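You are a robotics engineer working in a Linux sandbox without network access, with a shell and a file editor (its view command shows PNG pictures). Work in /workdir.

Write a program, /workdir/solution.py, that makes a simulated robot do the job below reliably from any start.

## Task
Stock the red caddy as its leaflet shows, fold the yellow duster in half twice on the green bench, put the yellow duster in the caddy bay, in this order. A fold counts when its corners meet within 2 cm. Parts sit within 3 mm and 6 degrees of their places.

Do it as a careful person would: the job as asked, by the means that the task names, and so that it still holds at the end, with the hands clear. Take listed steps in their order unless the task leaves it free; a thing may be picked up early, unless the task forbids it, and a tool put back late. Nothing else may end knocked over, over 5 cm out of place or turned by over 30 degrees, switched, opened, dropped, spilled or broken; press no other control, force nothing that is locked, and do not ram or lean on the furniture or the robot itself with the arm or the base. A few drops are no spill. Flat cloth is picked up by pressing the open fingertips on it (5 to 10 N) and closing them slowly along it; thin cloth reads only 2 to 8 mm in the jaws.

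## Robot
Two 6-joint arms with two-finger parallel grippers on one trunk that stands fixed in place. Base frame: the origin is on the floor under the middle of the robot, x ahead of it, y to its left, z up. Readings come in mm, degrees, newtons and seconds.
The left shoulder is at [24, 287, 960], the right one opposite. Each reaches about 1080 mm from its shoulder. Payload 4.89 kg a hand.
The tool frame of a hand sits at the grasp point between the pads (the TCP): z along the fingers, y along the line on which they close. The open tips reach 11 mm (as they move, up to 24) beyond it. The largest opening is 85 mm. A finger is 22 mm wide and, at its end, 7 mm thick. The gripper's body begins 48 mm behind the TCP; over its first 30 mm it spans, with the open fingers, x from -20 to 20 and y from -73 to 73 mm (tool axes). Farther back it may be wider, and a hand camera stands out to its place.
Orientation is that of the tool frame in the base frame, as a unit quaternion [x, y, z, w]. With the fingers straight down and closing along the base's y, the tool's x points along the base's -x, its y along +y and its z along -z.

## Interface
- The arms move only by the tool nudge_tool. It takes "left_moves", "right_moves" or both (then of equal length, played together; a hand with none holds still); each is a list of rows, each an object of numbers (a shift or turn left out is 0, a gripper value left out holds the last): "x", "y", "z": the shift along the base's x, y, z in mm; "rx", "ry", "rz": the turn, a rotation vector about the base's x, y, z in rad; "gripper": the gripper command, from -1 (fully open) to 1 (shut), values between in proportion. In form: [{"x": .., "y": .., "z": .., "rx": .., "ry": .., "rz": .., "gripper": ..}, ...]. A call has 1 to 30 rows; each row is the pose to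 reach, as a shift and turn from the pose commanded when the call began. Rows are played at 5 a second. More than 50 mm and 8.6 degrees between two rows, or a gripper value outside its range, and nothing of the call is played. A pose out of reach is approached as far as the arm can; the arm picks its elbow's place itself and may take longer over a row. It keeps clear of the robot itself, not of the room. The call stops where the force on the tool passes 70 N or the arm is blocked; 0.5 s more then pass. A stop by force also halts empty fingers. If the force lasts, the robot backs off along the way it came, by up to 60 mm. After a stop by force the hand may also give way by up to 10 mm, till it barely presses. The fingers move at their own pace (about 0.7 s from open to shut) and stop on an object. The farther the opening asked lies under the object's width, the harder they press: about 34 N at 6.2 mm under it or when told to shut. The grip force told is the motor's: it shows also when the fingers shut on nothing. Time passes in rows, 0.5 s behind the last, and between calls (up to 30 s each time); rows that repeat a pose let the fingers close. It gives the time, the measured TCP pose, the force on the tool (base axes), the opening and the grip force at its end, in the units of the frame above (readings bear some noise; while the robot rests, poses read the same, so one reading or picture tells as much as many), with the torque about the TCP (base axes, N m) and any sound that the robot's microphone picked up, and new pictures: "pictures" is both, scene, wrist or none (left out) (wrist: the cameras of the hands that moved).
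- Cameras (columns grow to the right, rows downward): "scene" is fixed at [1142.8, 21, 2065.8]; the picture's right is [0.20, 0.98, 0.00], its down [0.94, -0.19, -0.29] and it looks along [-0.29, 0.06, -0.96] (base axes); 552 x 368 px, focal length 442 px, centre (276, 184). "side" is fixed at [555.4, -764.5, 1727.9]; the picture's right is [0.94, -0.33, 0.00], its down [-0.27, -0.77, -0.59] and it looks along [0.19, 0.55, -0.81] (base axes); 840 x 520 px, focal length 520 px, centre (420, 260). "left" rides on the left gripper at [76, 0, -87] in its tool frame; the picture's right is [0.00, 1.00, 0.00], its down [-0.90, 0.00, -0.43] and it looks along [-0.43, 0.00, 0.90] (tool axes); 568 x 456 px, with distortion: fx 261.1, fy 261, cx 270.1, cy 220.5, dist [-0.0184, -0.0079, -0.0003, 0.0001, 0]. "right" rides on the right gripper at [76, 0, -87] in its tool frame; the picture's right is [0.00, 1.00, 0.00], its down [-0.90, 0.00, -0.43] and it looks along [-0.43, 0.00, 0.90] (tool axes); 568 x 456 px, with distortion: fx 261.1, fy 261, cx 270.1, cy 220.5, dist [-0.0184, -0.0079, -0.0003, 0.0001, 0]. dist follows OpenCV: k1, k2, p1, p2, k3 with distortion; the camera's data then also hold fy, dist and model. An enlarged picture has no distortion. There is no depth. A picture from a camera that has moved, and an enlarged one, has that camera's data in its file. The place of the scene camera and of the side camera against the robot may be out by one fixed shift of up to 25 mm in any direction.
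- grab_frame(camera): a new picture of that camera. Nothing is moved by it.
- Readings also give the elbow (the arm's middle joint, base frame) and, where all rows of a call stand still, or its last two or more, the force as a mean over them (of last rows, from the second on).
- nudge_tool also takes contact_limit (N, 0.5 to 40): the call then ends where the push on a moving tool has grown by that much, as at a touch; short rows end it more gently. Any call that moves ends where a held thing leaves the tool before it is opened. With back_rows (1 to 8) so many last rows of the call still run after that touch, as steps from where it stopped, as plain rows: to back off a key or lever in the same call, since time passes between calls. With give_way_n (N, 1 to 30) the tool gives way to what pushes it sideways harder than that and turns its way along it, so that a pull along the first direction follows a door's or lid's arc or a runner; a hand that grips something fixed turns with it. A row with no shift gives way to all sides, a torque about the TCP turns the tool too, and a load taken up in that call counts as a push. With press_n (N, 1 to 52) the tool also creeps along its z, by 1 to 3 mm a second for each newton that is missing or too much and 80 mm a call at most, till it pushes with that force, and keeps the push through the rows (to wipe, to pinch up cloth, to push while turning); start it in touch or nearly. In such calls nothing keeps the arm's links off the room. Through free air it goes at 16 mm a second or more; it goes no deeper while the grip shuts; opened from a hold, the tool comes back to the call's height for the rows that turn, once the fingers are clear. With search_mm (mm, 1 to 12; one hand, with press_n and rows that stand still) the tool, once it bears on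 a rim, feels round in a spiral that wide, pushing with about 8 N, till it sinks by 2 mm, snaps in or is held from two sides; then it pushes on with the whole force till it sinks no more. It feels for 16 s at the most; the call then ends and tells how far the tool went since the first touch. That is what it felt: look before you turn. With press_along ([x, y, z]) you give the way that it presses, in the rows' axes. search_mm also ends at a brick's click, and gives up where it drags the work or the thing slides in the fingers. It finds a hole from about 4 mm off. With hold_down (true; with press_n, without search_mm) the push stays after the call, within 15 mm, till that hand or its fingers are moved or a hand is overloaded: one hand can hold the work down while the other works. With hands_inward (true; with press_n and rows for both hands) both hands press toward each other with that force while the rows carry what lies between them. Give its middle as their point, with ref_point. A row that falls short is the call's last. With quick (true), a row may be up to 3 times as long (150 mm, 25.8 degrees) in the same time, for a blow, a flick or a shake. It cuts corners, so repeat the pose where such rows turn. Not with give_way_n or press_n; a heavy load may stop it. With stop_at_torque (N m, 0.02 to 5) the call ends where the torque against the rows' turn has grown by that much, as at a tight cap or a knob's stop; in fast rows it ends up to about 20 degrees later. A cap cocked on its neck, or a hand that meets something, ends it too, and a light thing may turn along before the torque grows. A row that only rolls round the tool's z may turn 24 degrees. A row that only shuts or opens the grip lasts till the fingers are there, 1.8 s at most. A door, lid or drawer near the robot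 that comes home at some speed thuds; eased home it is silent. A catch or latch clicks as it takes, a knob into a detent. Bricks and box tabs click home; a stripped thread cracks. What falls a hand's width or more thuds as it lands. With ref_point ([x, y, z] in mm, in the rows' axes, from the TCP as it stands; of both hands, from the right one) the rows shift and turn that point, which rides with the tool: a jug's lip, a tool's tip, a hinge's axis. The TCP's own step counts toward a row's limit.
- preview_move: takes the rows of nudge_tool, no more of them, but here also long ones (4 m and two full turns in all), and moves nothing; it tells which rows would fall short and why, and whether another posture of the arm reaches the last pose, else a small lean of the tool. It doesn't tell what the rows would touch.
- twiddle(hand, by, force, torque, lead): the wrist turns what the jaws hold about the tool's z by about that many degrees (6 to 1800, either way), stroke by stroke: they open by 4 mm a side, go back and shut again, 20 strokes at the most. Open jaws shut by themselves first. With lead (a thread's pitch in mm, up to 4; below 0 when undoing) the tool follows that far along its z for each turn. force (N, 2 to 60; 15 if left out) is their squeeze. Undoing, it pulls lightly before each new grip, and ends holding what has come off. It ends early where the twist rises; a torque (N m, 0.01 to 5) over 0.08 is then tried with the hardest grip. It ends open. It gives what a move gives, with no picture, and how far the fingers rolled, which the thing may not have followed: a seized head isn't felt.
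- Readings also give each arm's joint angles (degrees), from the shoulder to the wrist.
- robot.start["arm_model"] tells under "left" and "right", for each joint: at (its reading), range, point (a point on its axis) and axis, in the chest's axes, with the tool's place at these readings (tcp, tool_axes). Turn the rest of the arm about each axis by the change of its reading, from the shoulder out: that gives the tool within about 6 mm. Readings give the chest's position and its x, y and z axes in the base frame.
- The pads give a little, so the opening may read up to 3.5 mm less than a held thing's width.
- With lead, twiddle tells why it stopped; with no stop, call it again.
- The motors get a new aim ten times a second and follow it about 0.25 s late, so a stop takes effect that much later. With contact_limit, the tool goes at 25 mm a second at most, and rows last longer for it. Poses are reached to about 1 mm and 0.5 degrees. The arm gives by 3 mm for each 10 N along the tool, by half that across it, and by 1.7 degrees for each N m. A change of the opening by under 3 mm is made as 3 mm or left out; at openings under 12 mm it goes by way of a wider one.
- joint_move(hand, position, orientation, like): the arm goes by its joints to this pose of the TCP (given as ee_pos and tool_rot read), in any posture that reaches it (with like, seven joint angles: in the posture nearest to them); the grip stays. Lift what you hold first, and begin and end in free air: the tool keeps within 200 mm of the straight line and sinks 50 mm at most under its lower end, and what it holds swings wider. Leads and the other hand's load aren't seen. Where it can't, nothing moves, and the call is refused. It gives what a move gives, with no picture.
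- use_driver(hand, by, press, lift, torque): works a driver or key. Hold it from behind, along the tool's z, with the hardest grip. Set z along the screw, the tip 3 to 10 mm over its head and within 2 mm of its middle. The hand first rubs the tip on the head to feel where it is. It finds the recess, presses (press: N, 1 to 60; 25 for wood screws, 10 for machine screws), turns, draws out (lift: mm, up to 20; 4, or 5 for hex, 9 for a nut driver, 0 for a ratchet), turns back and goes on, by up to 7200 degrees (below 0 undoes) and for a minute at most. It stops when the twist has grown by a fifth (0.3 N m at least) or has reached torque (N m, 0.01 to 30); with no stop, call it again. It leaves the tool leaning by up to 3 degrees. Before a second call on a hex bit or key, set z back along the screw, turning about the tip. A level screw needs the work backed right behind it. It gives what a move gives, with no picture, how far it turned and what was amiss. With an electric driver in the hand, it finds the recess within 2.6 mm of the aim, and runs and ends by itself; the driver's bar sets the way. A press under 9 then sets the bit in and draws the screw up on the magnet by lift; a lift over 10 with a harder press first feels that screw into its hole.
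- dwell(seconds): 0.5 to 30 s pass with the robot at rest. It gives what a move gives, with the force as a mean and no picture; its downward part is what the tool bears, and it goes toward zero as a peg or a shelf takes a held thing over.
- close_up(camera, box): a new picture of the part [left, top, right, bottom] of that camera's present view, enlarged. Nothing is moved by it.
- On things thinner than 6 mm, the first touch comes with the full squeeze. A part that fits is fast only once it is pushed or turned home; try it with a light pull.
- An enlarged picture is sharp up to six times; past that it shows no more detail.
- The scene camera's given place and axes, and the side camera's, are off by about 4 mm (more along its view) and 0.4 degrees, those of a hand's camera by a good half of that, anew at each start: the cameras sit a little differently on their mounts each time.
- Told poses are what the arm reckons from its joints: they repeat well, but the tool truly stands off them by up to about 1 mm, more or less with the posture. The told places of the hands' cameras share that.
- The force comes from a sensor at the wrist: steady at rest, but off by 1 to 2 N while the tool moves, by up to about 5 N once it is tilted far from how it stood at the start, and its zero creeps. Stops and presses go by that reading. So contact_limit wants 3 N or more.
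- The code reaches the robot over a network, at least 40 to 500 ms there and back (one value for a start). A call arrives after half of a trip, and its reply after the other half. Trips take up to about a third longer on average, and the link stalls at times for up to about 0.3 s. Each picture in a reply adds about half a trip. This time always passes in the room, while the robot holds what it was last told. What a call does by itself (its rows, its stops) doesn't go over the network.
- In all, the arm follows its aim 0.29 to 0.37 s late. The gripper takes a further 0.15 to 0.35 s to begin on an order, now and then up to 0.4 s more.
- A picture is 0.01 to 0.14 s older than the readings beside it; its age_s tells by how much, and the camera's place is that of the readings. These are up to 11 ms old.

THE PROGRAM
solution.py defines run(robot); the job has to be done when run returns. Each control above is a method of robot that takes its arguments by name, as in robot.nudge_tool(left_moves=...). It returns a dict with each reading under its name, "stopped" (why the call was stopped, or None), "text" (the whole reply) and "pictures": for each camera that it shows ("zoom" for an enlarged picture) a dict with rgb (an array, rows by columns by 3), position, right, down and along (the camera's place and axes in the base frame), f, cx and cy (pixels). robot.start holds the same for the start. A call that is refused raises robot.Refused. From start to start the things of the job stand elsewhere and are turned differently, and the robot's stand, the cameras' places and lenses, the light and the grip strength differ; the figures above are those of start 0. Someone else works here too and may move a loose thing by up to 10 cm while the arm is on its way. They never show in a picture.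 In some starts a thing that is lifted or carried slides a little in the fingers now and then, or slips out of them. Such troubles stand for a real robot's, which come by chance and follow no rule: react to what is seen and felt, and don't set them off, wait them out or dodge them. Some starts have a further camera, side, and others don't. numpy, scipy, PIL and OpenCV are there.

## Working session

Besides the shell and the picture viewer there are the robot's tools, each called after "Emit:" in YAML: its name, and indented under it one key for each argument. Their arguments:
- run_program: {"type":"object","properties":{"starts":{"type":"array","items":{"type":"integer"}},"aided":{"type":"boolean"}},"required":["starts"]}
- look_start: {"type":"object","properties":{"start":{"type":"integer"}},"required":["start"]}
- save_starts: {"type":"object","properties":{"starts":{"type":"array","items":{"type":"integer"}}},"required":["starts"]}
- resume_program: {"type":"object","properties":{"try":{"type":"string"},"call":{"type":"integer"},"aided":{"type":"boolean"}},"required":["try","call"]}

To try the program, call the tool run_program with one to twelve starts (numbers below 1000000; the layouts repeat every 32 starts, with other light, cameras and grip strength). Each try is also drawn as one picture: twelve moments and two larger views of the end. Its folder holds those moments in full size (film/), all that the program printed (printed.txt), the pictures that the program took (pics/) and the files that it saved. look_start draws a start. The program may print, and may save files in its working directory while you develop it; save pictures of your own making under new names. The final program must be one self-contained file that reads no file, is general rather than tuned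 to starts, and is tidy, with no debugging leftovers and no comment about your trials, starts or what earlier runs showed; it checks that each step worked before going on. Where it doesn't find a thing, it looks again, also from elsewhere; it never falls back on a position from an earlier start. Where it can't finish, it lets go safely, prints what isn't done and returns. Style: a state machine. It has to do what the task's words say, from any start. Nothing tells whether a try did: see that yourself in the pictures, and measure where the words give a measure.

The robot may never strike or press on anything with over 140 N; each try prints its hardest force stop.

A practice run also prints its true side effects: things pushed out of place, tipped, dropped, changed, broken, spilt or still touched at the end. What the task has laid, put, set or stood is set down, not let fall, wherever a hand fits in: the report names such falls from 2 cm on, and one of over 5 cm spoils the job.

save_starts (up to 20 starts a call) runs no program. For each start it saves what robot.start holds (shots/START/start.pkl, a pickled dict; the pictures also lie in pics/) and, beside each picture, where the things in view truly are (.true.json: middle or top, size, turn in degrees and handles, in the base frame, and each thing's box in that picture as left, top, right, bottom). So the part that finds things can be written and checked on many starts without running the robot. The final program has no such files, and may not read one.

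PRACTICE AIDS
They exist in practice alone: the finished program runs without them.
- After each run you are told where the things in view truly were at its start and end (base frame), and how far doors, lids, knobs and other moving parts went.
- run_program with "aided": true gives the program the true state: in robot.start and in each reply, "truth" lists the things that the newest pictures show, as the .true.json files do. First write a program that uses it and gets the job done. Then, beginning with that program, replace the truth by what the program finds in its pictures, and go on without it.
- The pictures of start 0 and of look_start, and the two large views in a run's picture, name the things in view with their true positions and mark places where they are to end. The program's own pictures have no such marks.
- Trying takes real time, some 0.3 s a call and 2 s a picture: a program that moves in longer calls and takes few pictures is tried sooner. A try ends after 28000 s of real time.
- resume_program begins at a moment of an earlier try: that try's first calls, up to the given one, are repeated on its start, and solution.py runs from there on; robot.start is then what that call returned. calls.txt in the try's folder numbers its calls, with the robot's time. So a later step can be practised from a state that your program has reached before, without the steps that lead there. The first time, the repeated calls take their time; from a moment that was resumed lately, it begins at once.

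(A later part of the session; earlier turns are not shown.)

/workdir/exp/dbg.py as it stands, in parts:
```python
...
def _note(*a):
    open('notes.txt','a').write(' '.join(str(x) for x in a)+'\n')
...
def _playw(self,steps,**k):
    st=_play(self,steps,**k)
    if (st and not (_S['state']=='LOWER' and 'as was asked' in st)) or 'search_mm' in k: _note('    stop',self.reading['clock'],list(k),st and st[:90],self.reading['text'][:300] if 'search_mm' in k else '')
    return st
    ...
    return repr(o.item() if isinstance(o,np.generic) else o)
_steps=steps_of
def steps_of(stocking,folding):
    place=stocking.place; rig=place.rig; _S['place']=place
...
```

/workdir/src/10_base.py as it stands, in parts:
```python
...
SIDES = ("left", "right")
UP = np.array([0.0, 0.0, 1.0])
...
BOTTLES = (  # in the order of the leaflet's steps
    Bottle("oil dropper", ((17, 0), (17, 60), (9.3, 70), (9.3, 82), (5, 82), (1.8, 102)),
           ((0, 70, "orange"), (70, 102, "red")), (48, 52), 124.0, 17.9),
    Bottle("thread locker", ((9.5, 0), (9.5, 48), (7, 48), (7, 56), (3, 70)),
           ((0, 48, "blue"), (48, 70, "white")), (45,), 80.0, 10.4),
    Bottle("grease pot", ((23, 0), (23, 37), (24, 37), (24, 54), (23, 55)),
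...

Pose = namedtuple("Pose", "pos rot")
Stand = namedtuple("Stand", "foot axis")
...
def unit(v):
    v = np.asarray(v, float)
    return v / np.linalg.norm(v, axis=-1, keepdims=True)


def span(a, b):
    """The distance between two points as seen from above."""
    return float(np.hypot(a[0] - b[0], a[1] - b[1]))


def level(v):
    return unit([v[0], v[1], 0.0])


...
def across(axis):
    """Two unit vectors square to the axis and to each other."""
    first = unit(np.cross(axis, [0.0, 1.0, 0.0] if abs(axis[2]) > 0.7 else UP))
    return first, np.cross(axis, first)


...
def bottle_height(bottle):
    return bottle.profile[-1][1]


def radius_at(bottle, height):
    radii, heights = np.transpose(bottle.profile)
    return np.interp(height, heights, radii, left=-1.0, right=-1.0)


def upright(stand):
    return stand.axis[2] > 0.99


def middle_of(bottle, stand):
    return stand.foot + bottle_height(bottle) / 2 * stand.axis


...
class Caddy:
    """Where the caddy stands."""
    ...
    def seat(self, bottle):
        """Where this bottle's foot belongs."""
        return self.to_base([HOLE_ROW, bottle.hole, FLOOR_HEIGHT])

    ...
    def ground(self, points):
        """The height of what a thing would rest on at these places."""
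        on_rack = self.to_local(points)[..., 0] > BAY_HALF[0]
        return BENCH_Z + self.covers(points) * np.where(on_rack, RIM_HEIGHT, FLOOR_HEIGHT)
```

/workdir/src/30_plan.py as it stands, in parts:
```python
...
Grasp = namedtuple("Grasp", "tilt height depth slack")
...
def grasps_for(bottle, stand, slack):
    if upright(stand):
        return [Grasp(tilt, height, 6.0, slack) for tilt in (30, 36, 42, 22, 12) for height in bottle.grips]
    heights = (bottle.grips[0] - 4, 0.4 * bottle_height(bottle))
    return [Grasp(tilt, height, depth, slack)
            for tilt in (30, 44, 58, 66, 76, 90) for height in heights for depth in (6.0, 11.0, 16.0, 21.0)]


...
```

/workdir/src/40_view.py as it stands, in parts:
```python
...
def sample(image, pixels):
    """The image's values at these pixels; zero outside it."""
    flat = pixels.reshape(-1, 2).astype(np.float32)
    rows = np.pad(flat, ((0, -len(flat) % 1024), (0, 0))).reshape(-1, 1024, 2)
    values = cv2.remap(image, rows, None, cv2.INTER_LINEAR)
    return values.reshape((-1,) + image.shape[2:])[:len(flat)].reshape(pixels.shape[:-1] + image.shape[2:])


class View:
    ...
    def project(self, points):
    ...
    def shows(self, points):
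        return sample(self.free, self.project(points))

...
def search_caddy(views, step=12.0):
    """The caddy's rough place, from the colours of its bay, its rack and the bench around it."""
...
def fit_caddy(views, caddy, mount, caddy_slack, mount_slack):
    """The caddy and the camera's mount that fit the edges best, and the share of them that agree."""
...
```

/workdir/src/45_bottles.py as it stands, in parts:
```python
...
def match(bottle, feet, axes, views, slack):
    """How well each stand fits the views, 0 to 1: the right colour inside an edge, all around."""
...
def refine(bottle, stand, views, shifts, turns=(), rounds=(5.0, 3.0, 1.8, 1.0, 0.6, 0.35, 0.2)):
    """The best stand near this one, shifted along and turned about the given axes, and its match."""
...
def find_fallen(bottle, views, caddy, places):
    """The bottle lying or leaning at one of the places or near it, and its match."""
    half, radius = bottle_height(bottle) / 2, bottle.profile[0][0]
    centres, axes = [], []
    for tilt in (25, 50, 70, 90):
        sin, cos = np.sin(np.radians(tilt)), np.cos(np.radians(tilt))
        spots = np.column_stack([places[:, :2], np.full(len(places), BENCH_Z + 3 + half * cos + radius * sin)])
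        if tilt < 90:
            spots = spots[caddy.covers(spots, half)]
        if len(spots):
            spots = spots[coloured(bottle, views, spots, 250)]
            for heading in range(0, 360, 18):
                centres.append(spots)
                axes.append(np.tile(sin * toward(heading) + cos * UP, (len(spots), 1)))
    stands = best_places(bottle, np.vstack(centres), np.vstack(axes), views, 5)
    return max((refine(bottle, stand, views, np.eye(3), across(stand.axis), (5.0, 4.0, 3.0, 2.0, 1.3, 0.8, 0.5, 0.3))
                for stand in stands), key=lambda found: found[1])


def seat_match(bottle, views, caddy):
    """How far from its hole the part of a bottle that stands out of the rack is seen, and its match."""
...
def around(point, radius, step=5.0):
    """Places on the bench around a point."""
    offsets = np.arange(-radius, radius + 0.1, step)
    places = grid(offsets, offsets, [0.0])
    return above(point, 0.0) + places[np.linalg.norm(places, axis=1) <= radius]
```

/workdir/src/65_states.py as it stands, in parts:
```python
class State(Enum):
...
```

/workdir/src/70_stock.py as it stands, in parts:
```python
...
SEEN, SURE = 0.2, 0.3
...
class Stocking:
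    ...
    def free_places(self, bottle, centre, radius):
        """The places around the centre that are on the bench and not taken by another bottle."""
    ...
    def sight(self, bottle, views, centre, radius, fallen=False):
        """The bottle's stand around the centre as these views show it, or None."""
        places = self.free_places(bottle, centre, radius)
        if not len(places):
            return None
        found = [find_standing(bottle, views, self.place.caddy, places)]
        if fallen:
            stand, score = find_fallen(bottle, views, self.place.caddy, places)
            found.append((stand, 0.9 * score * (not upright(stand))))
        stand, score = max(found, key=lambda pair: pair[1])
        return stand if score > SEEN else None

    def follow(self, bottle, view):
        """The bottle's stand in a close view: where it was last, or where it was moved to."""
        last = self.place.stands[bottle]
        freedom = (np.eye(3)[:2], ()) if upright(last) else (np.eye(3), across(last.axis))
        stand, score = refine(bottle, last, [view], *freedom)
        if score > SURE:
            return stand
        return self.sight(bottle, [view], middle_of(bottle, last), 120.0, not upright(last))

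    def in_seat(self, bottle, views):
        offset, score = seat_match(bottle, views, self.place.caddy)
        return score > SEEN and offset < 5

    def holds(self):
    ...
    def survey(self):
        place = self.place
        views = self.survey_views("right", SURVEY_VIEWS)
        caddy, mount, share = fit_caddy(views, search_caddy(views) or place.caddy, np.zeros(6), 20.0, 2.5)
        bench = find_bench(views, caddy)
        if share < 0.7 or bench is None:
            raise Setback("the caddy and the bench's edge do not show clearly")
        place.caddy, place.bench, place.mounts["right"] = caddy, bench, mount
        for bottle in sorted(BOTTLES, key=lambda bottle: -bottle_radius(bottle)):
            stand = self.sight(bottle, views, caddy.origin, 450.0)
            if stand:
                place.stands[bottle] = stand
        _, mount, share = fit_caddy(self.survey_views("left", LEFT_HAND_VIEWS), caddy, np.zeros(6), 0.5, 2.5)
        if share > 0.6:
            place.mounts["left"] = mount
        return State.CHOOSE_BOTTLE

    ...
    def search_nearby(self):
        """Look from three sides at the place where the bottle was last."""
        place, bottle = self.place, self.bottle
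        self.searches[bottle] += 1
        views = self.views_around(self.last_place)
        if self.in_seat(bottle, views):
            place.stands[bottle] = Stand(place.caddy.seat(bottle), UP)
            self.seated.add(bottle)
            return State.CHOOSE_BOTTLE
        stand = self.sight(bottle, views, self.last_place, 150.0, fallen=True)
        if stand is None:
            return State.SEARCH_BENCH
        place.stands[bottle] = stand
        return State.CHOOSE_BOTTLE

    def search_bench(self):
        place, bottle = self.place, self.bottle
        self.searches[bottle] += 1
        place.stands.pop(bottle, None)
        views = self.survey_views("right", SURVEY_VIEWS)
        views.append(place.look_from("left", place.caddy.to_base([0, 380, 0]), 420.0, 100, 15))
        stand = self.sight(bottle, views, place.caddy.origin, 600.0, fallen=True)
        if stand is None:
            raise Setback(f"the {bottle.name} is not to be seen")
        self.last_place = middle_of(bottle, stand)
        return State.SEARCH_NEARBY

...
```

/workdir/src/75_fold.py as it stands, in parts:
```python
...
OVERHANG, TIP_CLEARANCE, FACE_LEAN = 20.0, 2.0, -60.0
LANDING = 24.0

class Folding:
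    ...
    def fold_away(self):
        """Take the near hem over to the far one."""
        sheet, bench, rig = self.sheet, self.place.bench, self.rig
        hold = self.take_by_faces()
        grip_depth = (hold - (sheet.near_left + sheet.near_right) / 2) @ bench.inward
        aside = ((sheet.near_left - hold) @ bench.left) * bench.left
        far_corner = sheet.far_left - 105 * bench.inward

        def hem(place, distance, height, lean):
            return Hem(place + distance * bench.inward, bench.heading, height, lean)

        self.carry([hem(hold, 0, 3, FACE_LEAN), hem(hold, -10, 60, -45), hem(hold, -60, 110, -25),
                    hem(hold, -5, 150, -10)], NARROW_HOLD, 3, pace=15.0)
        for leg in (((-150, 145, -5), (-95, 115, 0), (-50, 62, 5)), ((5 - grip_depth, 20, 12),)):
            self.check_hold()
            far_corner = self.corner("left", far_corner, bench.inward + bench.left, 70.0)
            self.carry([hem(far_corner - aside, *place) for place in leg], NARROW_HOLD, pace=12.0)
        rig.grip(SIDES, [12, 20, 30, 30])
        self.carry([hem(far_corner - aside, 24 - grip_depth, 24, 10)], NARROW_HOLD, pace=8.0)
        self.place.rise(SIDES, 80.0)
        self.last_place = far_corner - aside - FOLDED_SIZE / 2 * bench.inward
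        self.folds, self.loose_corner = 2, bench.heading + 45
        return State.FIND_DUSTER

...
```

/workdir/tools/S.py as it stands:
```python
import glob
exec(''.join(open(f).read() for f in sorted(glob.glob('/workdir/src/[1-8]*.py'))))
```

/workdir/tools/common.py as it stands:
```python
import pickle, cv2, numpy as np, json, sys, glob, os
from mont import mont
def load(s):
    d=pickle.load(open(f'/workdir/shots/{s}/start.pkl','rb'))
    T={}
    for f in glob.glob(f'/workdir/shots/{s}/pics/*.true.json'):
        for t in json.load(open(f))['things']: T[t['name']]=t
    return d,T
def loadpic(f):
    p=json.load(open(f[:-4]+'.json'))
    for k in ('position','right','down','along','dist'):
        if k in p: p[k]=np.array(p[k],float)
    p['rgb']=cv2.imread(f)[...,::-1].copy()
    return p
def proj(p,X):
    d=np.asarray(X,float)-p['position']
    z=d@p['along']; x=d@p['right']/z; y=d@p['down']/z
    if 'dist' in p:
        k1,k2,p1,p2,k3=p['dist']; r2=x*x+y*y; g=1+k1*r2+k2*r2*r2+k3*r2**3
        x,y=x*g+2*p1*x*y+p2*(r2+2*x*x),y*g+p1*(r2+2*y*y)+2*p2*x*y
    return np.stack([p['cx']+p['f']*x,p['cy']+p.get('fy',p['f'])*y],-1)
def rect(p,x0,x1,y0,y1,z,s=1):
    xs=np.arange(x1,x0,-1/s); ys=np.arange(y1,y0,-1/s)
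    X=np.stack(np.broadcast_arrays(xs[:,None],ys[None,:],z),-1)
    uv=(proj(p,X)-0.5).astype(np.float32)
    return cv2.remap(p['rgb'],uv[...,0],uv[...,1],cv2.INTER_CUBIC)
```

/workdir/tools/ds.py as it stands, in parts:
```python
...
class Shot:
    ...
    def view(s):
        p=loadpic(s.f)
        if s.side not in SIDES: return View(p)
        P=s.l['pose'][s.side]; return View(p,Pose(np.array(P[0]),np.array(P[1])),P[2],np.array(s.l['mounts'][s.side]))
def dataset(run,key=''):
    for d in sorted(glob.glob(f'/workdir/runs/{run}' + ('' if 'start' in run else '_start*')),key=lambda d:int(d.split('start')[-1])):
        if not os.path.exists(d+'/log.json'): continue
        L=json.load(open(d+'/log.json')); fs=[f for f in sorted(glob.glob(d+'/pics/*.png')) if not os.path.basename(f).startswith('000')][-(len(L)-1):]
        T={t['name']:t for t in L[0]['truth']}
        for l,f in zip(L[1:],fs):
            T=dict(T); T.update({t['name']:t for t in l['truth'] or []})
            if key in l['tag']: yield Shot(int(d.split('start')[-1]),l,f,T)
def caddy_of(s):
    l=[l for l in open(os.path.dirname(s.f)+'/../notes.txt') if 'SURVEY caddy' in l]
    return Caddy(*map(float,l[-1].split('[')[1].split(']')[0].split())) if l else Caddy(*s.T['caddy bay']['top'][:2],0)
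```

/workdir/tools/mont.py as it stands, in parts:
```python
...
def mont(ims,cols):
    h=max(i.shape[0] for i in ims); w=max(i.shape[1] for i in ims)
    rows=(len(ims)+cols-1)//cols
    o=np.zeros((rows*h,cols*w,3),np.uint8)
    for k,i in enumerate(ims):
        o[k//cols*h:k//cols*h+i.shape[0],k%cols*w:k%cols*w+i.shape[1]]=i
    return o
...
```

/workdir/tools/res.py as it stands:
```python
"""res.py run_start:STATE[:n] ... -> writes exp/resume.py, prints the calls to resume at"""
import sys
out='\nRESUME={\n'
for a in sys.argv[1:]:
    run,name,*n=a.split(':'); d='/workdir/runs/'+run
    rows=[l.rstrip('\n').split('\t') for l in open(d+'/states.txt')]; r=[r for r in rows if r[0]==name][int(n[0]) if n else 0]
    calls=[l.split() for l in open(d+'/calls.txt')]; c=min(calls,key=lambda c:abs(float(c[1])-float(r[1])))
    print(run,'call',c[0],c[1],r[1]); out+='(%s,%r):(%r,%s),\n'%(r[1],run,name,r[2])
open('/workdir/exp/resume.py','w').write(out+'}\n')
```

```bash
cd /workdir && grep -n "greas\|stop" runs/032_start2/notes.txt | head -14 | cut -c1-200; cd tools; cat > t.py <<'E'
from ds import *
L=list(dataset('032_start2')); k=[i for i,s in enumerate(L) if 'NEARBY' in s.tag][0]
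cv2.imwrite('/tmp/a.png',mont([cv2.imread(s.f) for s in L[k:k+6]],3))
for s in L[k:k+8]: print(s.tag,{k:v for k,v in s.T['grease pot'].items() if k not in('box','name','size')})
E
python3 t.py
```

```text
6:    stop 85.6 ['press_n', 'press_along', 'search_mm'] stopped in row 3 (right hand): it sank and bears again, or is held from two sides; the com clock: 85.6
20:    stop 121.0 ['press_n', 'press_along', 'search_mm'] stopped in row 3 (right hand): it sank and bears again, or is held from two sides; the com clock: 121.0
31: 129   5s 16 HOVER greas err [-1.  -0.4  0.5] tilt 0 axis [0.0, 0.0, 1.0] right (30, 46, 6.0, 20.0) score 13.9
32: 138   7s 17 GRASP greas err [-1.  -0.4  0.5] tilt 0 axis [0.0, 0.0, 1.0] w 46.8 off [-310.1   17.5   -2.6] F [0.1, 0.6, 1.1]
33:    stop 140.9 [] stopped in row 8 (right hand): the held thing left the tool; the commanded pose is now the 
34:  !! Setback stopped in row 8 (right hand): the held thing left the tool; the commanded pose is now the measured one
35: 141   2s 17 CARRY greas err [-1.  -0.4  0.5] tilt 0 axis [0.0, 0.0, 1.0] w 8.8 off [-221.4   12.2   37.9] F [0.1, 0.1, 0.4]
36: 144   2s 17 LET_GO greas err [-1.  -0.4  0.5] tilt 0 axis [0.0, 0.0, 1.0] w 60.5 off [-221.5   12.1  106. ] F [-0.7, -0.4, 0.0]
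37: 164  18s 20 SEARCH_NEARBY greas err [ 0.1  0.9 -0.2] tilt 89 axis [-1.0, -0.02, 0.01]
38:  !! Setback the grease pot does not stay in its place
39: 204  53s 25 HOVER greas err [ -2.6  -1.8 -11.1] tilt 89 axis [-0.64, 0.07, 0.76] right (30, 42, 11.0, 20.0) score 12.9
40: 223  15s 28 SEARCH_NEARBY greas err [ 0.2  0.6 -2.2] tilt 89 axis [-1.0, -0.02, -0.07]
41:  !! Setback the grease pot does not stay in its place
42: 264  50s 33 HOVER greas err [ -5.1  -1.7 -12.1] tilt 89 axis [-0.51, 0.21, 0.83] right (30, 42, 6.0, 20.0) score 14.6
right SEARCH_NEARBY {'centre': [710.0, -193.0, 764.0], 'yaw': 91.0, 'tilt': 89, 'foot_top_z': [733.0, 794.0]}
right SEARCH_NEARBY {'centre': [710.0, -193.0, 764.0], 'yaw': 91.0, 'tilt': 89, 'foot_top_z': [733.0, 794.0]}
right SEARCH_NEARBY {'centre': [710.0, -193.0, 764.0], 'yaw': 91.0, 'tilt': 89, 'foot_top_z': [733.0, 794.0]}
right HOVER {'centre': [710.0, -193.0, 764.0], 'yaw': 91.0, 'tilt': 89, 'foot_top_z': [733.0, 794.0]}
right HOVER {'centre': [710.0, -193.0, 764.0], 'yaw': 91.0, 'tilt': 89, 'foot_top_z': [733.0, 794.0]}
right HOVER {'centre': [710.0, -193.0, 764.0], 'yaw': 91.0, 'tilt': 89, 'foot_top_z': [733.0, 794.0]}
right HOVER {'centre': [710.0, -193.0, 764.0], 'yaw': 91.0, 'tilt': 89, 'foot_top_z': [733.0, 794.0]}
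right HOVER {'centre': [710.0, -193.0, 764.0], 'yaw': 91.0, 'tilt': 89, 'foot_top_z': [733.0, 794.0]}
```

View /tmp/a.png

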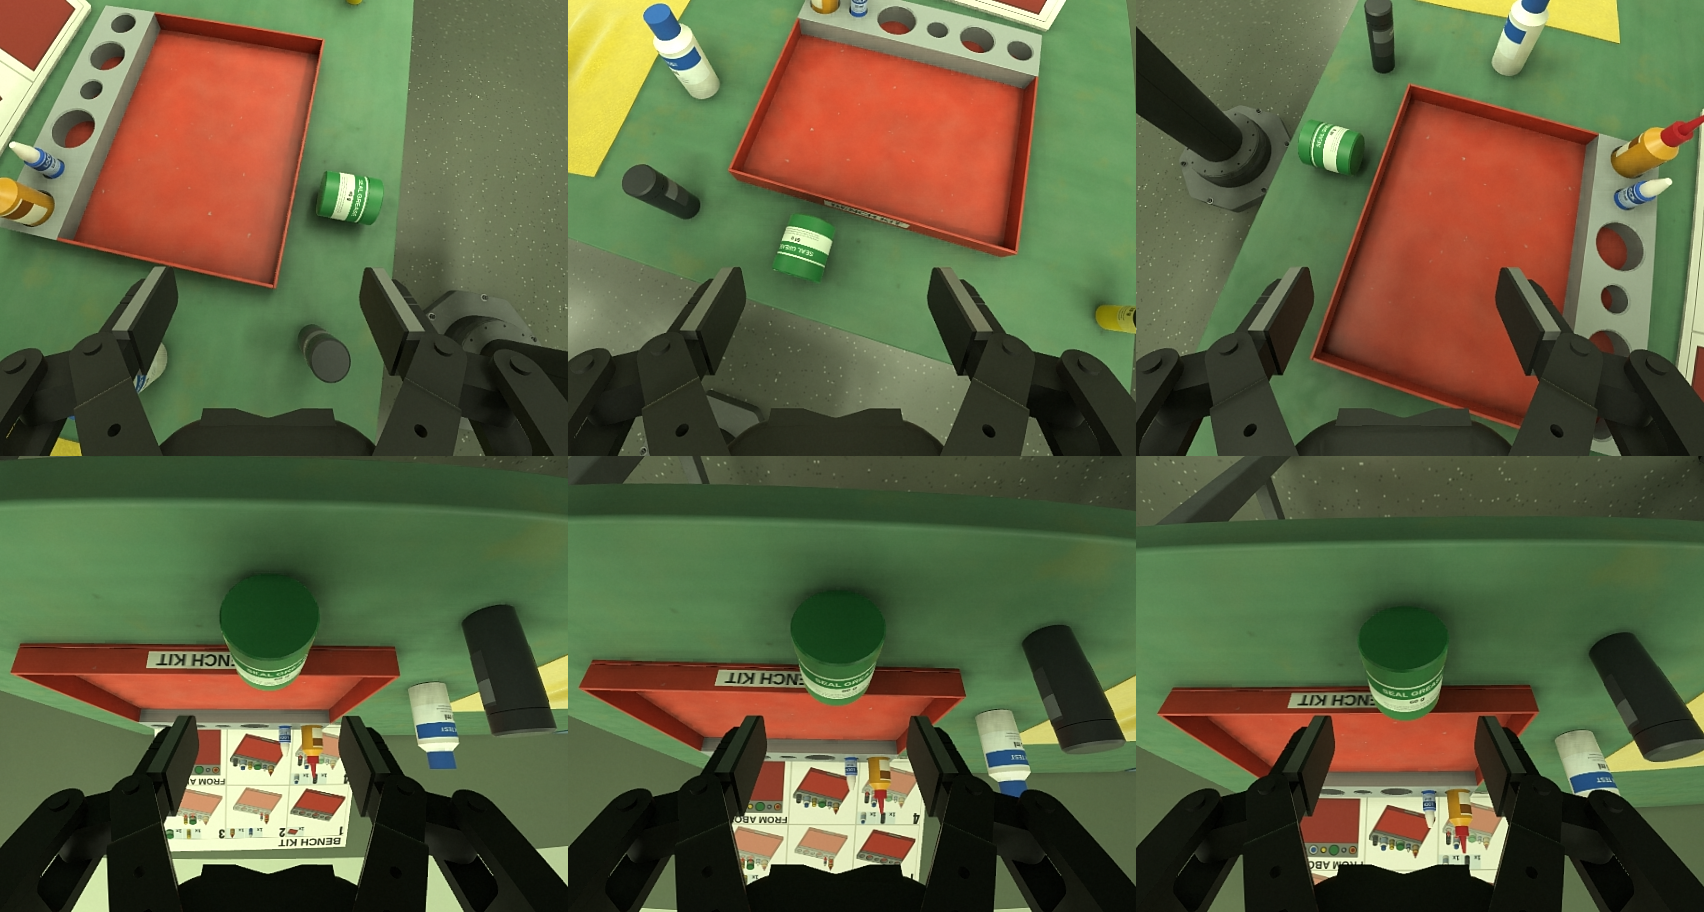

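```bash
cd /workdir/tools; cat > unroll.py <<'E'
from ds import *
A=np.radians(np.arange(0,360,1.5)); acc={}
for run in ('030','031','032'):
  for s in dataset(run):
    if s.side not in SIDES or not any(k in s.tag for k in('HOVER','SURVEY','NEARBY')): continue
    v=s.view(); raw=loadpic(s.f)['rgb'].astype(np.float32); fresh={t['name'] for t in s.l['truth'] or []}
    for b in BOTTLES:
        if b.name not in fresh or s.T[b.name]['tilt']>1 or s.T[b.name]['centre'][2]>741+bottle_height(b)/2: continue
        t=s.T[b.name]; foot=np.array([*t['centre'][:2],740.]); H=np.arange(bottle_height(b),0,-1/3); a=A+np.radians(t['yaw'])
        n=np.stack([np.cos(a),np.sin(a),0*a],-1); P=foot+H[:,None,None]*UP+radius_at(b,H)[:,None,None]*n
        d=v.eye-P; dist=np.linalg.norm(d,axis=-1); w=(((d*n).sum(-1)/dist-.35).clip(0))**2*v.shows(P)/dist**3
        k=acc.setdefault(b.name,[0,0]); k[0]=k[0]+sample(raw,v.project(P))*w[...,None]; k[1]=k[1]+w
ims=[]
for b in BOTTLES:
    im=(acc[b.name][0]/(acc[b.name][1][...,None]+1e-20))[...,::-1].clip(0,255).astype(np.uint8); im=np.pad(im,((310-len(im),0),(14,0),(0,0)))
    for h in range(0,100,10): im[309-3*h,:14]=255
    ims.append(im)
cv2.imwrite('/tmp/a.png',cv2.resize(mont(ims,6),None,fx=1.1,fy=1.5))
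E
python3 unroll.py; sed -n 5,20p ../runs/032_start2/notes.txt | cut -c1-200; grep -c . ../runs/032_start2/calls.txt
```

```text
  80  13s 11 CARRY oil d err [0.6 0.5 0. ] tilt 0 axis [0.0, 0.0, 1.0] w 33.1 off [-0.2 -0.  35.4] F [0.3, 0.6, -0.5]
    stop 85.6 ['press_n', 'press_along', 'search_mm'] stopped in row 3 (right hand): it sank and bears again, or is held from two sides; the com clock: 85.6
left_ee_pos: [480.1, 519.9, 1050.2]
left_tool_rot: [-0.001, 1.0, 0.002, -0.001]
left_force: [-0.2, 0.0, -0.2]
left_mean force: [-0.16, 0.12, -0.24]
left_wrist_torque: [0.01, -0.03, 0.0]
left_grip_width: 85.2
left_grip_force: 0.0
left_joint angles: [-31.3, -9.7, 0.0, 112.5, 102.8, 90.2, -
  86   7s 11 LOWER oil d err [0.6 0.5 0. ] tilt 0 axis [0.0, 0.0, 1.0] w 33.1 off [-0.5  0.5  5.7] F [0.2, 0.2, 0.2]
  89   4s 12 RELEASE oil d err [ 0.2 -1.1 -0.2] tilt 0 axis [0.0, 0.0, 1.0]
  92   5s 13 HOVER threa err [0.8 1.7 0. ] tilt 0 axis [0.0, 0.0, 1.0] right (36, 45, 6.0, 20.0) score 1.6
 102  10s 14 GRASP threa err [0.8 1.7 0. ] tilt 0 axis [0.0, 0.0, 1.0] w 18.9 off [-304.2   46.    -3.3] F [0.0, 0.3, -0.6]
 110   8s 14 CARRY threa err [0.8 1.7 0. ] tilt 0 axis [0.0, 0.0, 1.0] w 18.9 off [ 0.4  0.5 34.9] F [0.3, -0.3, 0.7]
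    stop 121.0 ['press_n', 'press_along', 'search_mm'] stopped in row 3 (right hand): it sank and bears again, or is held from two sides; the com clock: 121.0
323
```

View /tmp/a.png

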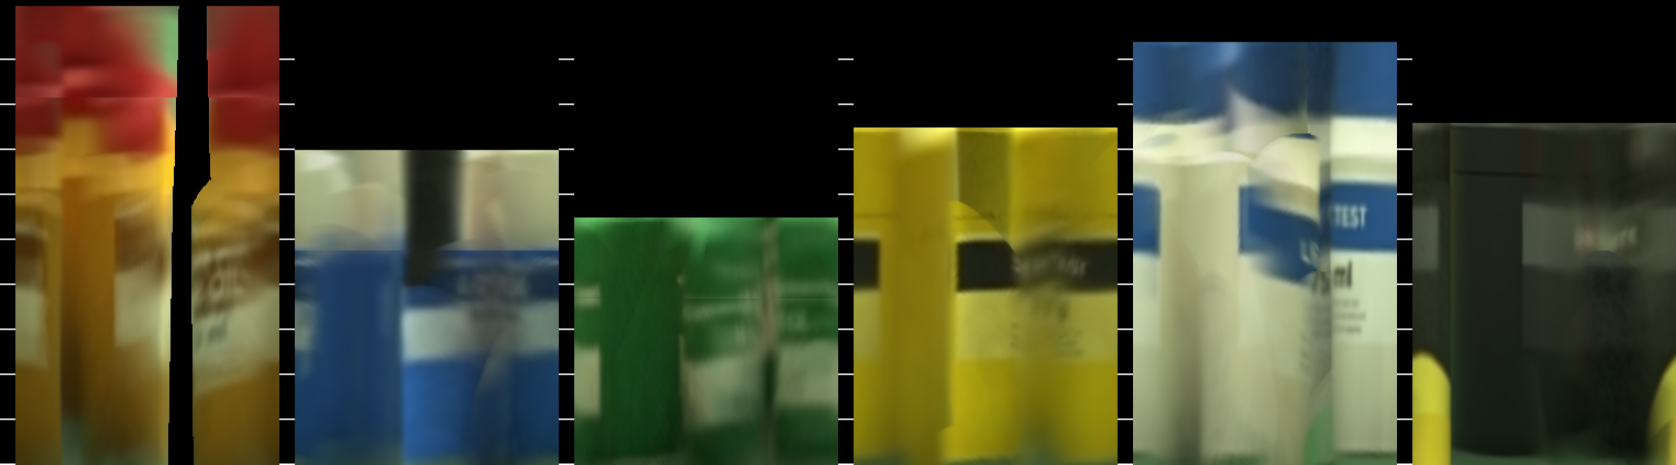

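```bash
cd /workdir && grep SURVEY runs/03[12]*/notes.txt | cut -c6-200; python3 - <<'E'
p='/workdir/src/10_base.py'; s=open(p).read()
s=s.replace('''Pose = namedtuple''','''# Where shape and colour do not tell a bottle's top from its foot, a band on its label does:
# the heights that it runs between, and whether it is lighter (1) or darker (-1) than the rest.
LABEL_BANDS = {"grease pot": (12, 23, 1), "sealant stick": (40, 49, -1), "graphite puffer": (46, 56, 1)}

Pose = namedtuple''',1)
open(p,'w').write(s)
p='/workdir/src/45_bottles.py'; s=open(p).read()
s=s.replace('''    return max((refine(bottle, stand, views, np.eye(3), across(stand.axis), (5.0, 4.0, 3.0, 2.0, 1.3, 0.8, 0.5, 0.3))
                for stand in stands), key=lambda found: found[1])
''','''    rounds = (5.0, 4.0, 3.0, 2.0, 1.3, 0.8, 0.5, 0.3)
    stand, score = max((refine(bottle, stand, views, np.eye(3), across(stand.axis), rounds) for stand in stands),
                       key=lambda found: found[1])
    middle = middle_of(bottle, stand)
    resting = caddy.ground(middle) + radius
    if abs(stand.axis[2]) > 0.2 or abs(middle[2] - resting) > 5:
        return stand, score
    flat = Stand(np.append(middle[:2], resting) - half * level(stand.axis), level(stand.axis))
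    return max((stand, score - 0.03), refine(bottle, flat, views, np.eye(3)[:2], [UP]), key=lambda found: found[1])


def label_sense(bottle, stand, views):
    """Above zero if the label's band is seen where this stand has it, below zero if at the other end."""
    if bottle.name not in LABEL_BANDS:
        return 1.0
    low, high, shade = LABEL_BANDS[bottle.name]
    first, second = across(stand.axis)
    angles = np.radians(np.arange(0.0, 360.0, 10.0))
    ring = np.outer(np.cos(angles), first) + np.outer(np.sin(angles), second)
    heights = np.linspace(low, high, 5)
    bands = [stand.foot + band[:, None, None] * stand.axis + bottle.profile[0][0] * ring
             for band in (heights, bottle_height(bottle) - heights)]
    total, weight = 0.0, 1e-6
    for view in views:
        facing = [((unit(view.eye - band) * ring).sum(axis=2) - 0.3).clip(min=0) * view.shows(band) for band in bands]
        light = [np.log(sample(view.rgb, view.project(band))[..., 0] + 1) for band in bands]
        total += (np.minimum(*facing) * (light[0] - light[1])).sum()
        weight += np.minimum(*facing).sum()
    return shade * total / weight


def turned_over(bottle, stand):
    return Stand(stand.foot + bottle_height(bottle) * stand.axis, -stand.axis)
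''')
open(p,'w').write(s)
p='/workdir/src/30_plan.py'; s=open(p).read()
s=s.replace('''    return [Grasp(tilt, height, depth, slack)
            for tilt in (30, 44, 58, 66, 76, 90) for height in heights for depth in (6.0, 11.0, 16.0, 21.0)]
''','''    tilts = (30, 44, 58, 66, 76, 90) if stand.axis[2] > -0.5 else (120, 135, 150)
    return [Grasp(tilt, height, depth, slack)
            for tilt in tilts for height in heights for depth in (6.0, 11.0, 16.0, 21.0)]
''')
open(p,'w').write(s)
p='/workdir/src/70_stock.py'; s=open(p).read()
s=s.replace('''        """The bottle's stand around the centre as these views show it, or None."""
        places = self.free_places(bottle, centre, radius)
        if not len(places):
            return None
''','''        """The bottle's stand around the centre as these views show it (or None), and its match."""
        places = self.free_places(bottle, centre, radius)
        if not len(places):
            return None, 0.0
''').replace('''        return stand if score > SEEN else None

''','''        return (stand, score) if score > SEEN else (None, 0.0)

''').replace('''        freedom = (np.eye(3)[:2], ()) if upright(last) else (np.eye(3), across(last.axis))
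        stand, score = refine(bottle, last, [view], *freedom)
        if score > SURE:
            return stand
        return self.sight(bottle, [view], middle_of(bottle, last), 120.0, not upright(last))

    def in_seat(self, bottle, views):
        offset, score = seat_match(bottle, views, self.place.caddy)
        return score > SEEN and offset < 5
''','''        stand, score = refine(bottle, last, [view], np.eye(3)[:2], [] if upright(last) else [UP])
        if score > SURE or not upright(last):
            return stand if score > SEEN else None
        return self.sight(bottle, [view], last.foot, 120.0)[0]

    def in_seat(self, bottle, views, least=SEEN):
        offset, score = seat_match(bottle, views, self.place.caddy)
        return score > least and offset < 5
''').replace("            stand = self.sight(bottle, views, caddy.origin, 450.0)\n","            stand, _ = self.sight(bottle, views, caddy.origin, 450.0)\n")
s=s.replace('''        if self.in_seat(bottle, views):
            place.stands[bottle] = Stand(place.caddy.seat(bottle), UP)
            self.seated.add(bottle)
            return State.CHOOSE_BOTTLE
        stand = self.sight(bottle, views, self.last_place, 150.0, fallen=True)
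        if stand is None:
            return State.SEARCH_BENCH
        place.stands[bottle] = stand
''','''        stand, score = self.sight(bottle, views, self.last_place, 150.0, fallen=True)
        if self.in_seat(bottle, views, max(SEEN, 0.9 * score)):
            place.stands[bottle] = Stand(place.caddy.seat(bottle), UP)
            self.seated.add(bottle)
            return State.CHOOSE_BOTTLE
        if stand is None:
            return State.SEARCH_BENCH
        wrong_way = label_sense(bottle, stand, views) < (-0.15 if stand.axis[2] > 0.5 else 0.0)
        place.stands[bottle] = turned_over(bottle, stand) if wrong_way else stand
''').replace("        stand = self.sight(bottle, views, place.caddy.origin, 600.0, fallen=True)","        stand, _ = self.sight(bottle, views, place.caddy.origin, 600.0, fallen=True)")
open(p,'w').write(s)
p='/workdir/src/75_fold.py'; s=open(p).read()
s=s.replace("LANDING = 24.0","LANDING = 19.0").replace("((5 - grip_depth, 20, 12),)","((-10 - grip_depth, 20, 12),)").replace("24 - grip_depth, 24, 10","9 - grip_depth, 24, 10").replace("(-50, 62, 5)","(-60, 66, 5)")
open(p,'w').write(s)
p='/workdir/exp/dbg.py'; s=open(p).read()
s=s.replace("""st and st[:90],self.reading['text'][:300] if 'search_mm' in k else '')""","""st and st[11:90])""").replace("if (st and not (_S['state']=='LOWER' and 'as was asked' in st))","if (st and not (_S['state']=='LOWER' and 'as was asked' in st) and not (_S['state']=='ALIGN' and 'left the tool' in st))")
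s=s.replace("_steps=steps_of\n","""_ls=label_sense
def label_sense(b,st,v):
    r=_ls(b,st,v); _note('    label',b.name,round(r,2)); return r
_steps=steps_of
""")
open(p,'w').write(s)
E
cd tools; cat > t.py <<'E'
from ds import *
L=list(dataset('032_start2')); k=[i for i,s in enumerate(L) if 'NEARBY' in s.tag][0]; V=[s.view() for s in L[k:k+3]]; c=caddy_of(L[0]); b=BOTTLES[2]
t=time.time(); st,q=find_fallen(b,V,c,around(np.array([790,-190,0]),150)); print(st,q,label_sense(b,st,V),time.time()-t)
for s in L[k+3:k+6]: print(refine(b,st,[s.view()],np.eye(3)[:2],[UP]))
for run in('030_start7','032_start2','031_start6'):
  L=list(dataset(run)); k=[i for i,s in enumerate(L) if 'NEARBY' in s.tag][0]; V=[s.view() for s in L[k:k+3]]
  print([(b.name[:4],round(label_sense(b,Stand(np.array(L[k].T[b.name]['centre'])-UP*bottle_height(b)/2,UP),V),2),L[k].T[b.name]['centre']) for b in BOTTLES if b.name in LABEL_BANDS])
E
python3 t.py; cd ..; python3 tools/res.py 032_start2:SEARCH_NEARBY 032_start14:FIND_DUSTER 032_start19:FIND_DUSTER; ./mk exp/resume.py exp/dbg.py
```

```text
031_start15/notes.txt:  40  34s 9 SURVEY caddy [823.8 -91.1   0.1] bench 597.0 -0.0 mounts [-0.  -1.2 -7.1 -0.  -0.1 -0. ] [1.6 2.2 2.2 0.  0.  0.1] gre 1.2 lea 0.7 oil 2.3 gra 1.5 sea 1.0 thr 1.
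031_start19/notes.txt:  47  36s 9 SURVEY caddy [ 873.9 -139.8   -0. ] bench 647.0 -0.0 mounts [-2.3 -0.  -1.   0.1 -0.3 -0.2] [ 0.4 -0.  -0.1  0.1  0.   0.1] gre 1.2 lea 1.3 oil 0.9 gra 0.9 sea 0
031_start6/notes.txt:  49  37s 9 SURVEY caddy [ 823.1 -190.5   -0.1] bench 596.0 0.0 mounts [ 1.1  0.3  1.8 -0.1 -0.1  0.1] [-2.2  3.6 -5.7  0.   0.3 -0.1] gre 0.5 lea 1.1 oil 1.2 gra 1.1 sea 1.0
031_start7/notes.txt:  48  35s 9 SURVEY caddy [ 822.9 -190.1   -0.1] bench 596.0 0.0 mounts [-0.9 -0.7  4.  -0.1  0.1  0.3] [ 2.1  0.2  3.  -0.1  0.3 -0.1] gre 0.8 lea 2.0 oil 1.4 gra 1.6 sea 0.6
032_start14/notes.txt:  49  50s 9 SURVEY caddy [ 822.8 -289.6   -0.2] bench 596.5828557412884 -0.1 mounts [-1.2  3.  -0.8 -0.  -0.   0.4] [0.4 1.5 3.2 0.1 0.2 0.1] gre 0.7 lea 2.0 oil 1.1 gra 1.8
032_start15/notes.txt:  42  47s 9 SURVEY caddy [823.7 -90.9   0.1] bench 597.0 -0.0 mounts [ 0.1 -1.7 -7.1 -0.1 -0.1  0. ] [1.6 2.1 2.2 0.  0.  0.1] gre 0.8 lea 0.4 oil 2.1 gra 0.9 sea 0.6 thr 0.
032_start19/notes.txt:  49  51s 9 SURVEY caddy [ 873.7 -139.8    0.1] bench 647.0 -0.0 mounts [-2.3  0.1 -1.1  0.1 -0.3 -0.3] [ 0.3 -0.3 -0.2  0.1  0.   0. ] gre 0.6 lea 1.3 oil 1.0 gra 0.8 sea 0
032_start2/notes.txt:  49  49s 9 SURVEY caddy [ 874.6 -239.5   -0.2] bench 648.0 0.0 mounts [ 0.5 -2.8  2.8  0.1  0.1  0.1] [-1.4  1.6  4.7 -0.2 -0.2  0.3] gre 0.8 lea 2.1 oil 0.3 gra 1.7 sea 0.5
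Stand(foot=array([ 737.35, -191.51,  763.  ]), axis=array([-1.  , -0.02,  0.  ])) 0.3440088795822114 0.7239281124078858 2.4386889934539795
(Stand(foot=array([ 739.11, -191.15,  763.  ]), axis=array([-1.  , -0.03,  0.  ])), 0.3261337984358486)
(Stand(foot=array([ 738.37, -191.74,  763.  ]), axis=array([-1.  , -0.01,  0.  ])), 0.4378227691222932)
(Stand(foot=array([ 737.99, -191.64,  763.  ]), axis=array([-1.  , -0.02,  0.  ])), 0.49656166334537566)
[('grea', np.float64(0.7), [964.0, -160.0, 771.0]), ('seal', np.float64(1.04), [964.0, -213.0, 781.0]), ('grap', np.float64(0.54), [734.0, -142.0, 782.0])]
[('grea', np.float64(-0.74), [710.0, -193.0, 764.0]), ('seal', np.float64(-0.0), [733.0, -504.0, 777.0]), ('grap', np.float64(0.56), [718.0, -50.0, 778.0])]
[('grea', np.float64(0.64), [965.0, -160.0, 771.0]), ('seal', np.float64(0.85), [964.0, -213.0, 781.0]), ('grap', np.float64(0.68), [674.0, -48.0, 778.0])]
032_start2 call 63 144.5 144.5
032_start14 call 106 235.6 235.6
032_start19 call 117 262.3 262.3
```

Emit:
resume_program:
  try: "032_start2"
  call: 63
  aided: true

```text
start 2: the program ran to its end; ended at 557 s after 168 calls; force stops 0; side effects: none; picture: runs/033_start2/film.png
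truly, at the start (base frame, mm): oil dropper middle [720.0, -308.0, 791.0], turned -61.0 degrees; thread locker middle [712.0, -116.0, 775.0], turned -91.0 degrees; grease pot middle [701.0, -195.0, 767.0], turned 133.0 degrees; sealant stick middle [733.0, -504.0, 777.0], turned 154.0 degrees; leak tester middle [870.0, -1.0, 787.0], turned -119.0 degrees; graphite puffer middle [718.0, -50.0, 778.0], turned 112.0 degrees; yellow duster middle [850.0, 214.0, 742.0], its own corners [[687.0, 328.0, 741.0], [719.0, 71.0, 741.0], [1013.0, 85.0, 741.0], [978.0, 378.0, 741.0]], 94% lying open; green bench top [996.0, 60.0, 740.0], turned -90.0 degrees; caddy bay top [874.0, -240.0, 744.0], turned -90.0 degrees
truly, at the end (base frame, mm): oil dropper middle [1016.0, -116.0, 795.0], turned 151.0 degrees; thread locker middle [1014.0, -160.0, 779.0], turned -75.0 degrees; grease pot middle [1015.0, -211.0, 771.0], turned -26.0 degrees; sealant stick middle [1015.0, -262.0, 781.0], turned -78.0 degrees; leak tester middle [1015.0, -313.0, 791.0], turned -96.0 degrees; graphite puffer middle [1015.0, -365.0, 782.0], turned -8.0 degrees; yellow duster middle [882.0, -195.0, 748.0], its own corners [[810.0, -123.0, 746.0], [810.0, -126.0, 752.0], [811.0, -130.0, 753.0], [811.0, -126.0, 745.0]], 27% lying open; green bench top [996.0, 60.0, 740.0], turned -90.0 degrees; caddy bay top [874.0, -240.0, 744.0], turned -90.0 degrees
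GRASP: the grease pot is not between the fingers
The job is done.
```

```bash
cd /workdir && d=$(ls -d runs/* | tail -1); grep -v corner $d/notes.txt | grep -v "seala\|leak\|graph" | cut -c1-220
```

```text
resumed (144.5, '032_start2') SEARCH_NEARBY 144.5
    label grease pot 0.76
 164  14s 4 SEARCH_NEARBY greas err [-0.4  1.  -1. ] tilt 89 axis [-1.0, -0.01, 0.0]
 177  12s 5 HOVER greas err [ 2.  0. -1.] tilt 89 axis [-1.0, 0.04, 0.0] right (44, 42, 6.0, 20.0) score 12.7
  !! Setback the grease pot is not between the fingers
 180   3s 6 GRASP greas err [ 2.  0. -1.] tilt 89 axis [-1.0, 0.04, 0.0] w 68.4 off [-20.7 -34.1 -19.9] F [0.1, 0.2, -0.5]
 184   2s 6 LET_GO greas err [ 2.  0. -1.] tilt 89 axis [-1.0, 0.04, 0.0] w 60.5 off [-20.8 -34.2 113.5] F [-0.4, 0.6, -0.1]
    label grease pot 0.78
 203  15s 9 SEARCH_NEARBY greas err [-0.5  0.5 -1. ] tilt 89 axis [-1.0, -0.01, 0.0]
 215  11s 10 HOVER greas err [ 1.7  0.9 -1. ] tilt 89 axis [-1.0, -0.0, 0.0] right (44, 42, 6.0, 20.0) score 12.7
 224   6s 11 GRASP greas err [ 1.7  0.9 -1. ] tilt 89 axis [-1.0, -0.0, 0.0] w 46.8 off [-20.8 -33.9 -18.7] F [-0.6, 0.6, -0.2]
 232   6s 11 CARRY greas err [ 1.7  0.9 -1. ] tilt 89 axis [-1.0, -0.0, 0.0] w 46.8 off [ 0.   0.1 45.4] F [-1.1, -0.2, -1.0]
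 235   2s 11 LOWER greas err [ 1.7  0.9 -1. ] tilt 89 axis [-1.0, -0.0, 0.0] w 46.8 off [ 0.2  0.2 -0.7] F [-0.9, 0.5, 1.2]
 238   2s 11 RELEASE greas err [-0.1 34.   3.5] tilt 89 axis [0.0, 0.0, 1.0]
 241   2s 12 HOVER greas err [-0.2  0.1  0.5] tilt 0 axis [0.0, 0.0, 1.0] right (30, 46, 6.0, 20.0) score 13.8
 246   4s 13 GRASP greas err [-0.2  0.1  0.5] tilt 0 axis [0.0, 0.0, 1.0] w 46.4 off [-301.3   54.5   -3.6] F [0.0, -0.2, 0.5]
 255   6s 13 CARRY greas err [-0.2  0.1  0.5] tilt 0 axis [0.0, 0.0, 1.0] w 46.4 off [ 0.4  0.6 34.9] F [-0.9, -0.1, -0.7]
 258   2s 13 LOWER greas err [-0.2  0.1  0.5] tilt 0 axis [0.0, 0.0, 1.0] w 46.4 off [-0.5 -0.1  0.7] F [0.2, 0.7, 0.3]
 261   2s 14 RELEASE greas err [0.9 0.9 0.3] tilt 0 axis [0.0, 0.0, 1.0]
 365   5s 24 INSPECT_RACK 
 376   7s 27 FIND_DUSTER 691,328 723,74 1014,88 978,379 hd 6.8 291 x 275 fill 1.03 || 687,328,1 719,71,1 1013,85,1 978,378,1 top 30 | 295 294 | 259 295 407 402
 394  22s 29 PINCH_CORNERS 
 418  48s 33 FOLD_SIDEWAYS 
 426   6s 34 FIND_DUSTER 669,206 678,68 981,100 963,235 hd 5.8 300 x 137 fill 1.06 || 961,234,6 672,202,7 666,206,2 961,236,1 top 19 | 5 9 | 291 297 296 291
 439  15s 34 ALIGN 
 442   3s 35 FIND_DUSTER 632,216 624,76 931,79 929,213 hd -0.4 302 x 137 fill 1.06 || 924,212,5 633,211,6 628,216,1 925,215,1 top 17 | 5 9 | 291 297 296 292
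 442   0s 35 ALIGN 
 475  65s 37 FOLD_AWAY 
 483   4s 38 FIND_DUSTER 670,230 666,80 814,79 811,230 hd -0.1 144 x 151 fill 1.05 || 812,225,1 807,229,9 805,226,10 813,217,1 top 21 | 8 4 | 10 15 11 16
 495  18s 38 ALIGN 
 499   3s 39 FIND_DUSTER 633,221 635,82 785,77 785,225 hd 0.0 152 x 144 fill 1.07 || 635,223,0 631,219,9 634,217,10 643,225,1 top 18 | 8 4 | 11 15 12 16
 499   0s 39 ALIGN 
 543 112s 39 STOW 
 551   5s 40 INSPECT_BAY 633,221 635,82 785,77 785,225 hd 0.0 152 x 144 fill 1.07 || 810,-123,6 810,-126,12 811,-130,13 811,-126,5 top 18 | 3 4 | 7 9 10 7
```

```bash
cd /workdir/tools; cat > t.py <<'E'
from ds import *
for run in('030_start7','032_start2','031_start6','033_start2','032_start14','032_start15'):
  L=list(dataset(run)); c=caddy_of(L[0]) if run[:3]!='033' else c
  if run[:3]=='033': c=Caddy(874.6,-239.5,-.2)
  k=[i for i,s in enumerate(L) if 'NEARBY' in s.tag][:1]; sets=[L[i:i+3] for i in k]+[[s] for s in L if 'INSPECT_R' in s.tag][:1]+[[s] for s in L if 'RELEASE' in s.tag][1:6:2]
  for S in sets:
    V=[s.view() for s in S]; m=np.array(S[0].l['mounts']['right']); t=time.time(); r=search_caddy(V); t1=time.time(); f,_,q=fit_caddy(V,c,m,5.,.05)
    print(run,S[0].tag,r and r.place-c.place,f.place-c.place,round(q,2),round(t1-t,1),round(time.time()-t1,1))
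E
python3 t.py
```

```text
030_start7 right SEARCH_NEARBY [-2.9  3.   0. ] [ 0.28  0.06 -0.  ] 0.7 1.5 0.1
030_start7 right INSPECT_RACK [ -2.9 -12.    2. ] [0.48 0.1  0.07] 0.55 0.5 0.1
030_start7 right RELEASE None [ 0.12 -0.64  0.08] 0.52 0.5 0.0
030_start7 right RELEASE [6.1 0.  2. ] [-0.24 -0.15 -0.02] 0.49 0.5 0.0
030_start7 right RELEASE [ 0.1 -3.  -2. ] [-0.21  0.27  0.05] 0.3 0.4 0.1
032_start2 right SEARCH_NEARBY [-3.6 -1.5  0.2] [-0.18 -0.39 -0.04] 0.88 1.3 0.1
032_start2 right INSPECT_RACK [ -3.6 -16.5  -3.8] [-0.11  0.78 -0.1 ] 0.65 0.5 0.1
032_start2 right RELEASE None [-0.32  0.63  0.1 ] 0.56 0.5 0.0
032_start2 right RELEASE [2.4 4.5 0.2] [0.14 0.41 0.04] 0.56 0.5 0.0
031_start6 right SEARCH_NEARBY [-3.1  3.5  0.1] [ 0.   -0.15  0.01] 0.72 1.5 0.1
031_start6 right INSPECT_RACK [ -0.1 -11.5   2.1] [ 0.24  0.24 -0.02] 0.59 0.5 0.1
031_start6 right RELEASE None [-0.26 -0.19  0.04] 0.47 0.4 0.0
031_start6 right RELEASE [-12.1   6.5  -7.9] [-0.1   0.14 -0.02] 0.47 0.5 0.0
031_start6 right RELEASE [2.9 6.5 2.1] [0.2  0.65 0.04] 0.35 0.5 0.1
033_start2 right SEARCH_NEARBY [-3.6 -1.5  0.2] [-0.16 -0.46 -0.04] 0.9 1.4 0.2
033_start2 right INSPECT_RACK [ -3.6 -16.5  -3.8] [ 0.17  0.53 -0.04] 0.52 0.5 0.0
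033_start2 right RELEASE None [ 0.11  0.63 -0.1 ] 0.71 0.4 0.0
033_start2 right RELEASE [-0.6 -1.5  0.2] [0.21 0.68 0.04] 0.37 0.4 0.1
032_start14 right INSPECT_RACK [3.2 3.6 0.2] [-0.45  0.68  0.18] 0.55 0.4 0.1
032_start14 right RELEASE None [-0.18 -0.09  0.11] 0.58 0.4 0.0
032_start14 right RELEASE None [0.05 0.83 0.01] 0.69 0.4 0.0
032_start14 right RELEASE [3.2 0.6 2.2] [0.47 1.09 0.09] 0.39 0.5 0.1
032_start15 right INSPECT_RACK [-0.7 -0.1 -0.1] [ 0.02 -0.04 -0.01] 0.54 0.5 0.1
032_start15 right RELEASE None [ 0.13 -0.18  0.04] 0.59 0.5 0.0
032_start15 right RELEASE [ 5.3 -3.1 -0.1] [-0.09 -0.62 -0.08] 0.53 0.5 0.1
032_start15 right RELEASE [ 2.3 -0.1  1.9] [-0.18  0.22 -0.02] 0.32 0.5 0.1
```

```bash
cd /workdir/tools; cat > t.py <<'E'
from ds import *
for s0 in (1,5,11):
  last=None
  for s in dataset('029_start%d'%s0):
    fresh={t['name'] for t in s.l['truth'] or []}; c=np.array(s.T['grease pot']['centre'])
    if 'over grease' in s.tag: break
    if s.side in SIDES: print(s0,s.tag[6:22],'pot' if 'grease pot' in fresh else '---',c if last is None or span(c,last)>1 else '',round(np.linalg.norm(np.array(s.l['pose'][s.side][0])-c)),end=' ; ')
    last=c
  print('\n')
E
python3 t.py
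```

```text
1 survey pot [ 637. -296.  767.] 285 ; 1 survey pot  289 ; 1 survey pot  261 ; 1 hover oil droppe pot  139 ; 1 pick oil dropper pot  75 ; 1 grasp oil droppe pot  75 ; 1 over oil dropper pot  356 ; 1 after oil droppe pot  371 ; 1 hover thread loc pot  233 ; 1 pick thread lock pot  217 ; 1 grasp thread loc pot  217 ; 1 over thread lock pot  343 ; 1 after thread loc pot  350 ; 

5 survey pot [ 648. -108.  767.] 280 ; 5 survey pot  288 ; 5 survey pot  257 ; 5 hover oil droppe pot  323 ; 5 pick oil dropper pot  301 ; 5 grasp oil droppe pot  301 ; 5 over oil dropper pot  331 ; 5 after oil droppe pot  349 ; 5 hover thread loc pot  192 ; 5 pick thread lock pot  173 ; 5 grasp thread loc pot  173 ; 5 over thread lock pot  322 ; 5 after thread loc pot  331 ; 

11 survey pot [ 655. -124.  767.] 283 ; 11 survey pot  292 ; 11 survey pot  260 ; 11 hover oil droppe pot  313 ; 11 pick oil dropper pot  290 ; 11 grasp oil droppe pot  290 ; 11 over oil dropper pot  317 ; 11 after oil droppe pot  334 ; 11 hover thread loc pot  145 ; 11 pick thread lock pot  119 ; 11 grasp thread loc pot  119 ; 11 over thread lock pot  313 ; 11 after thread loc pot  320 ; 
```

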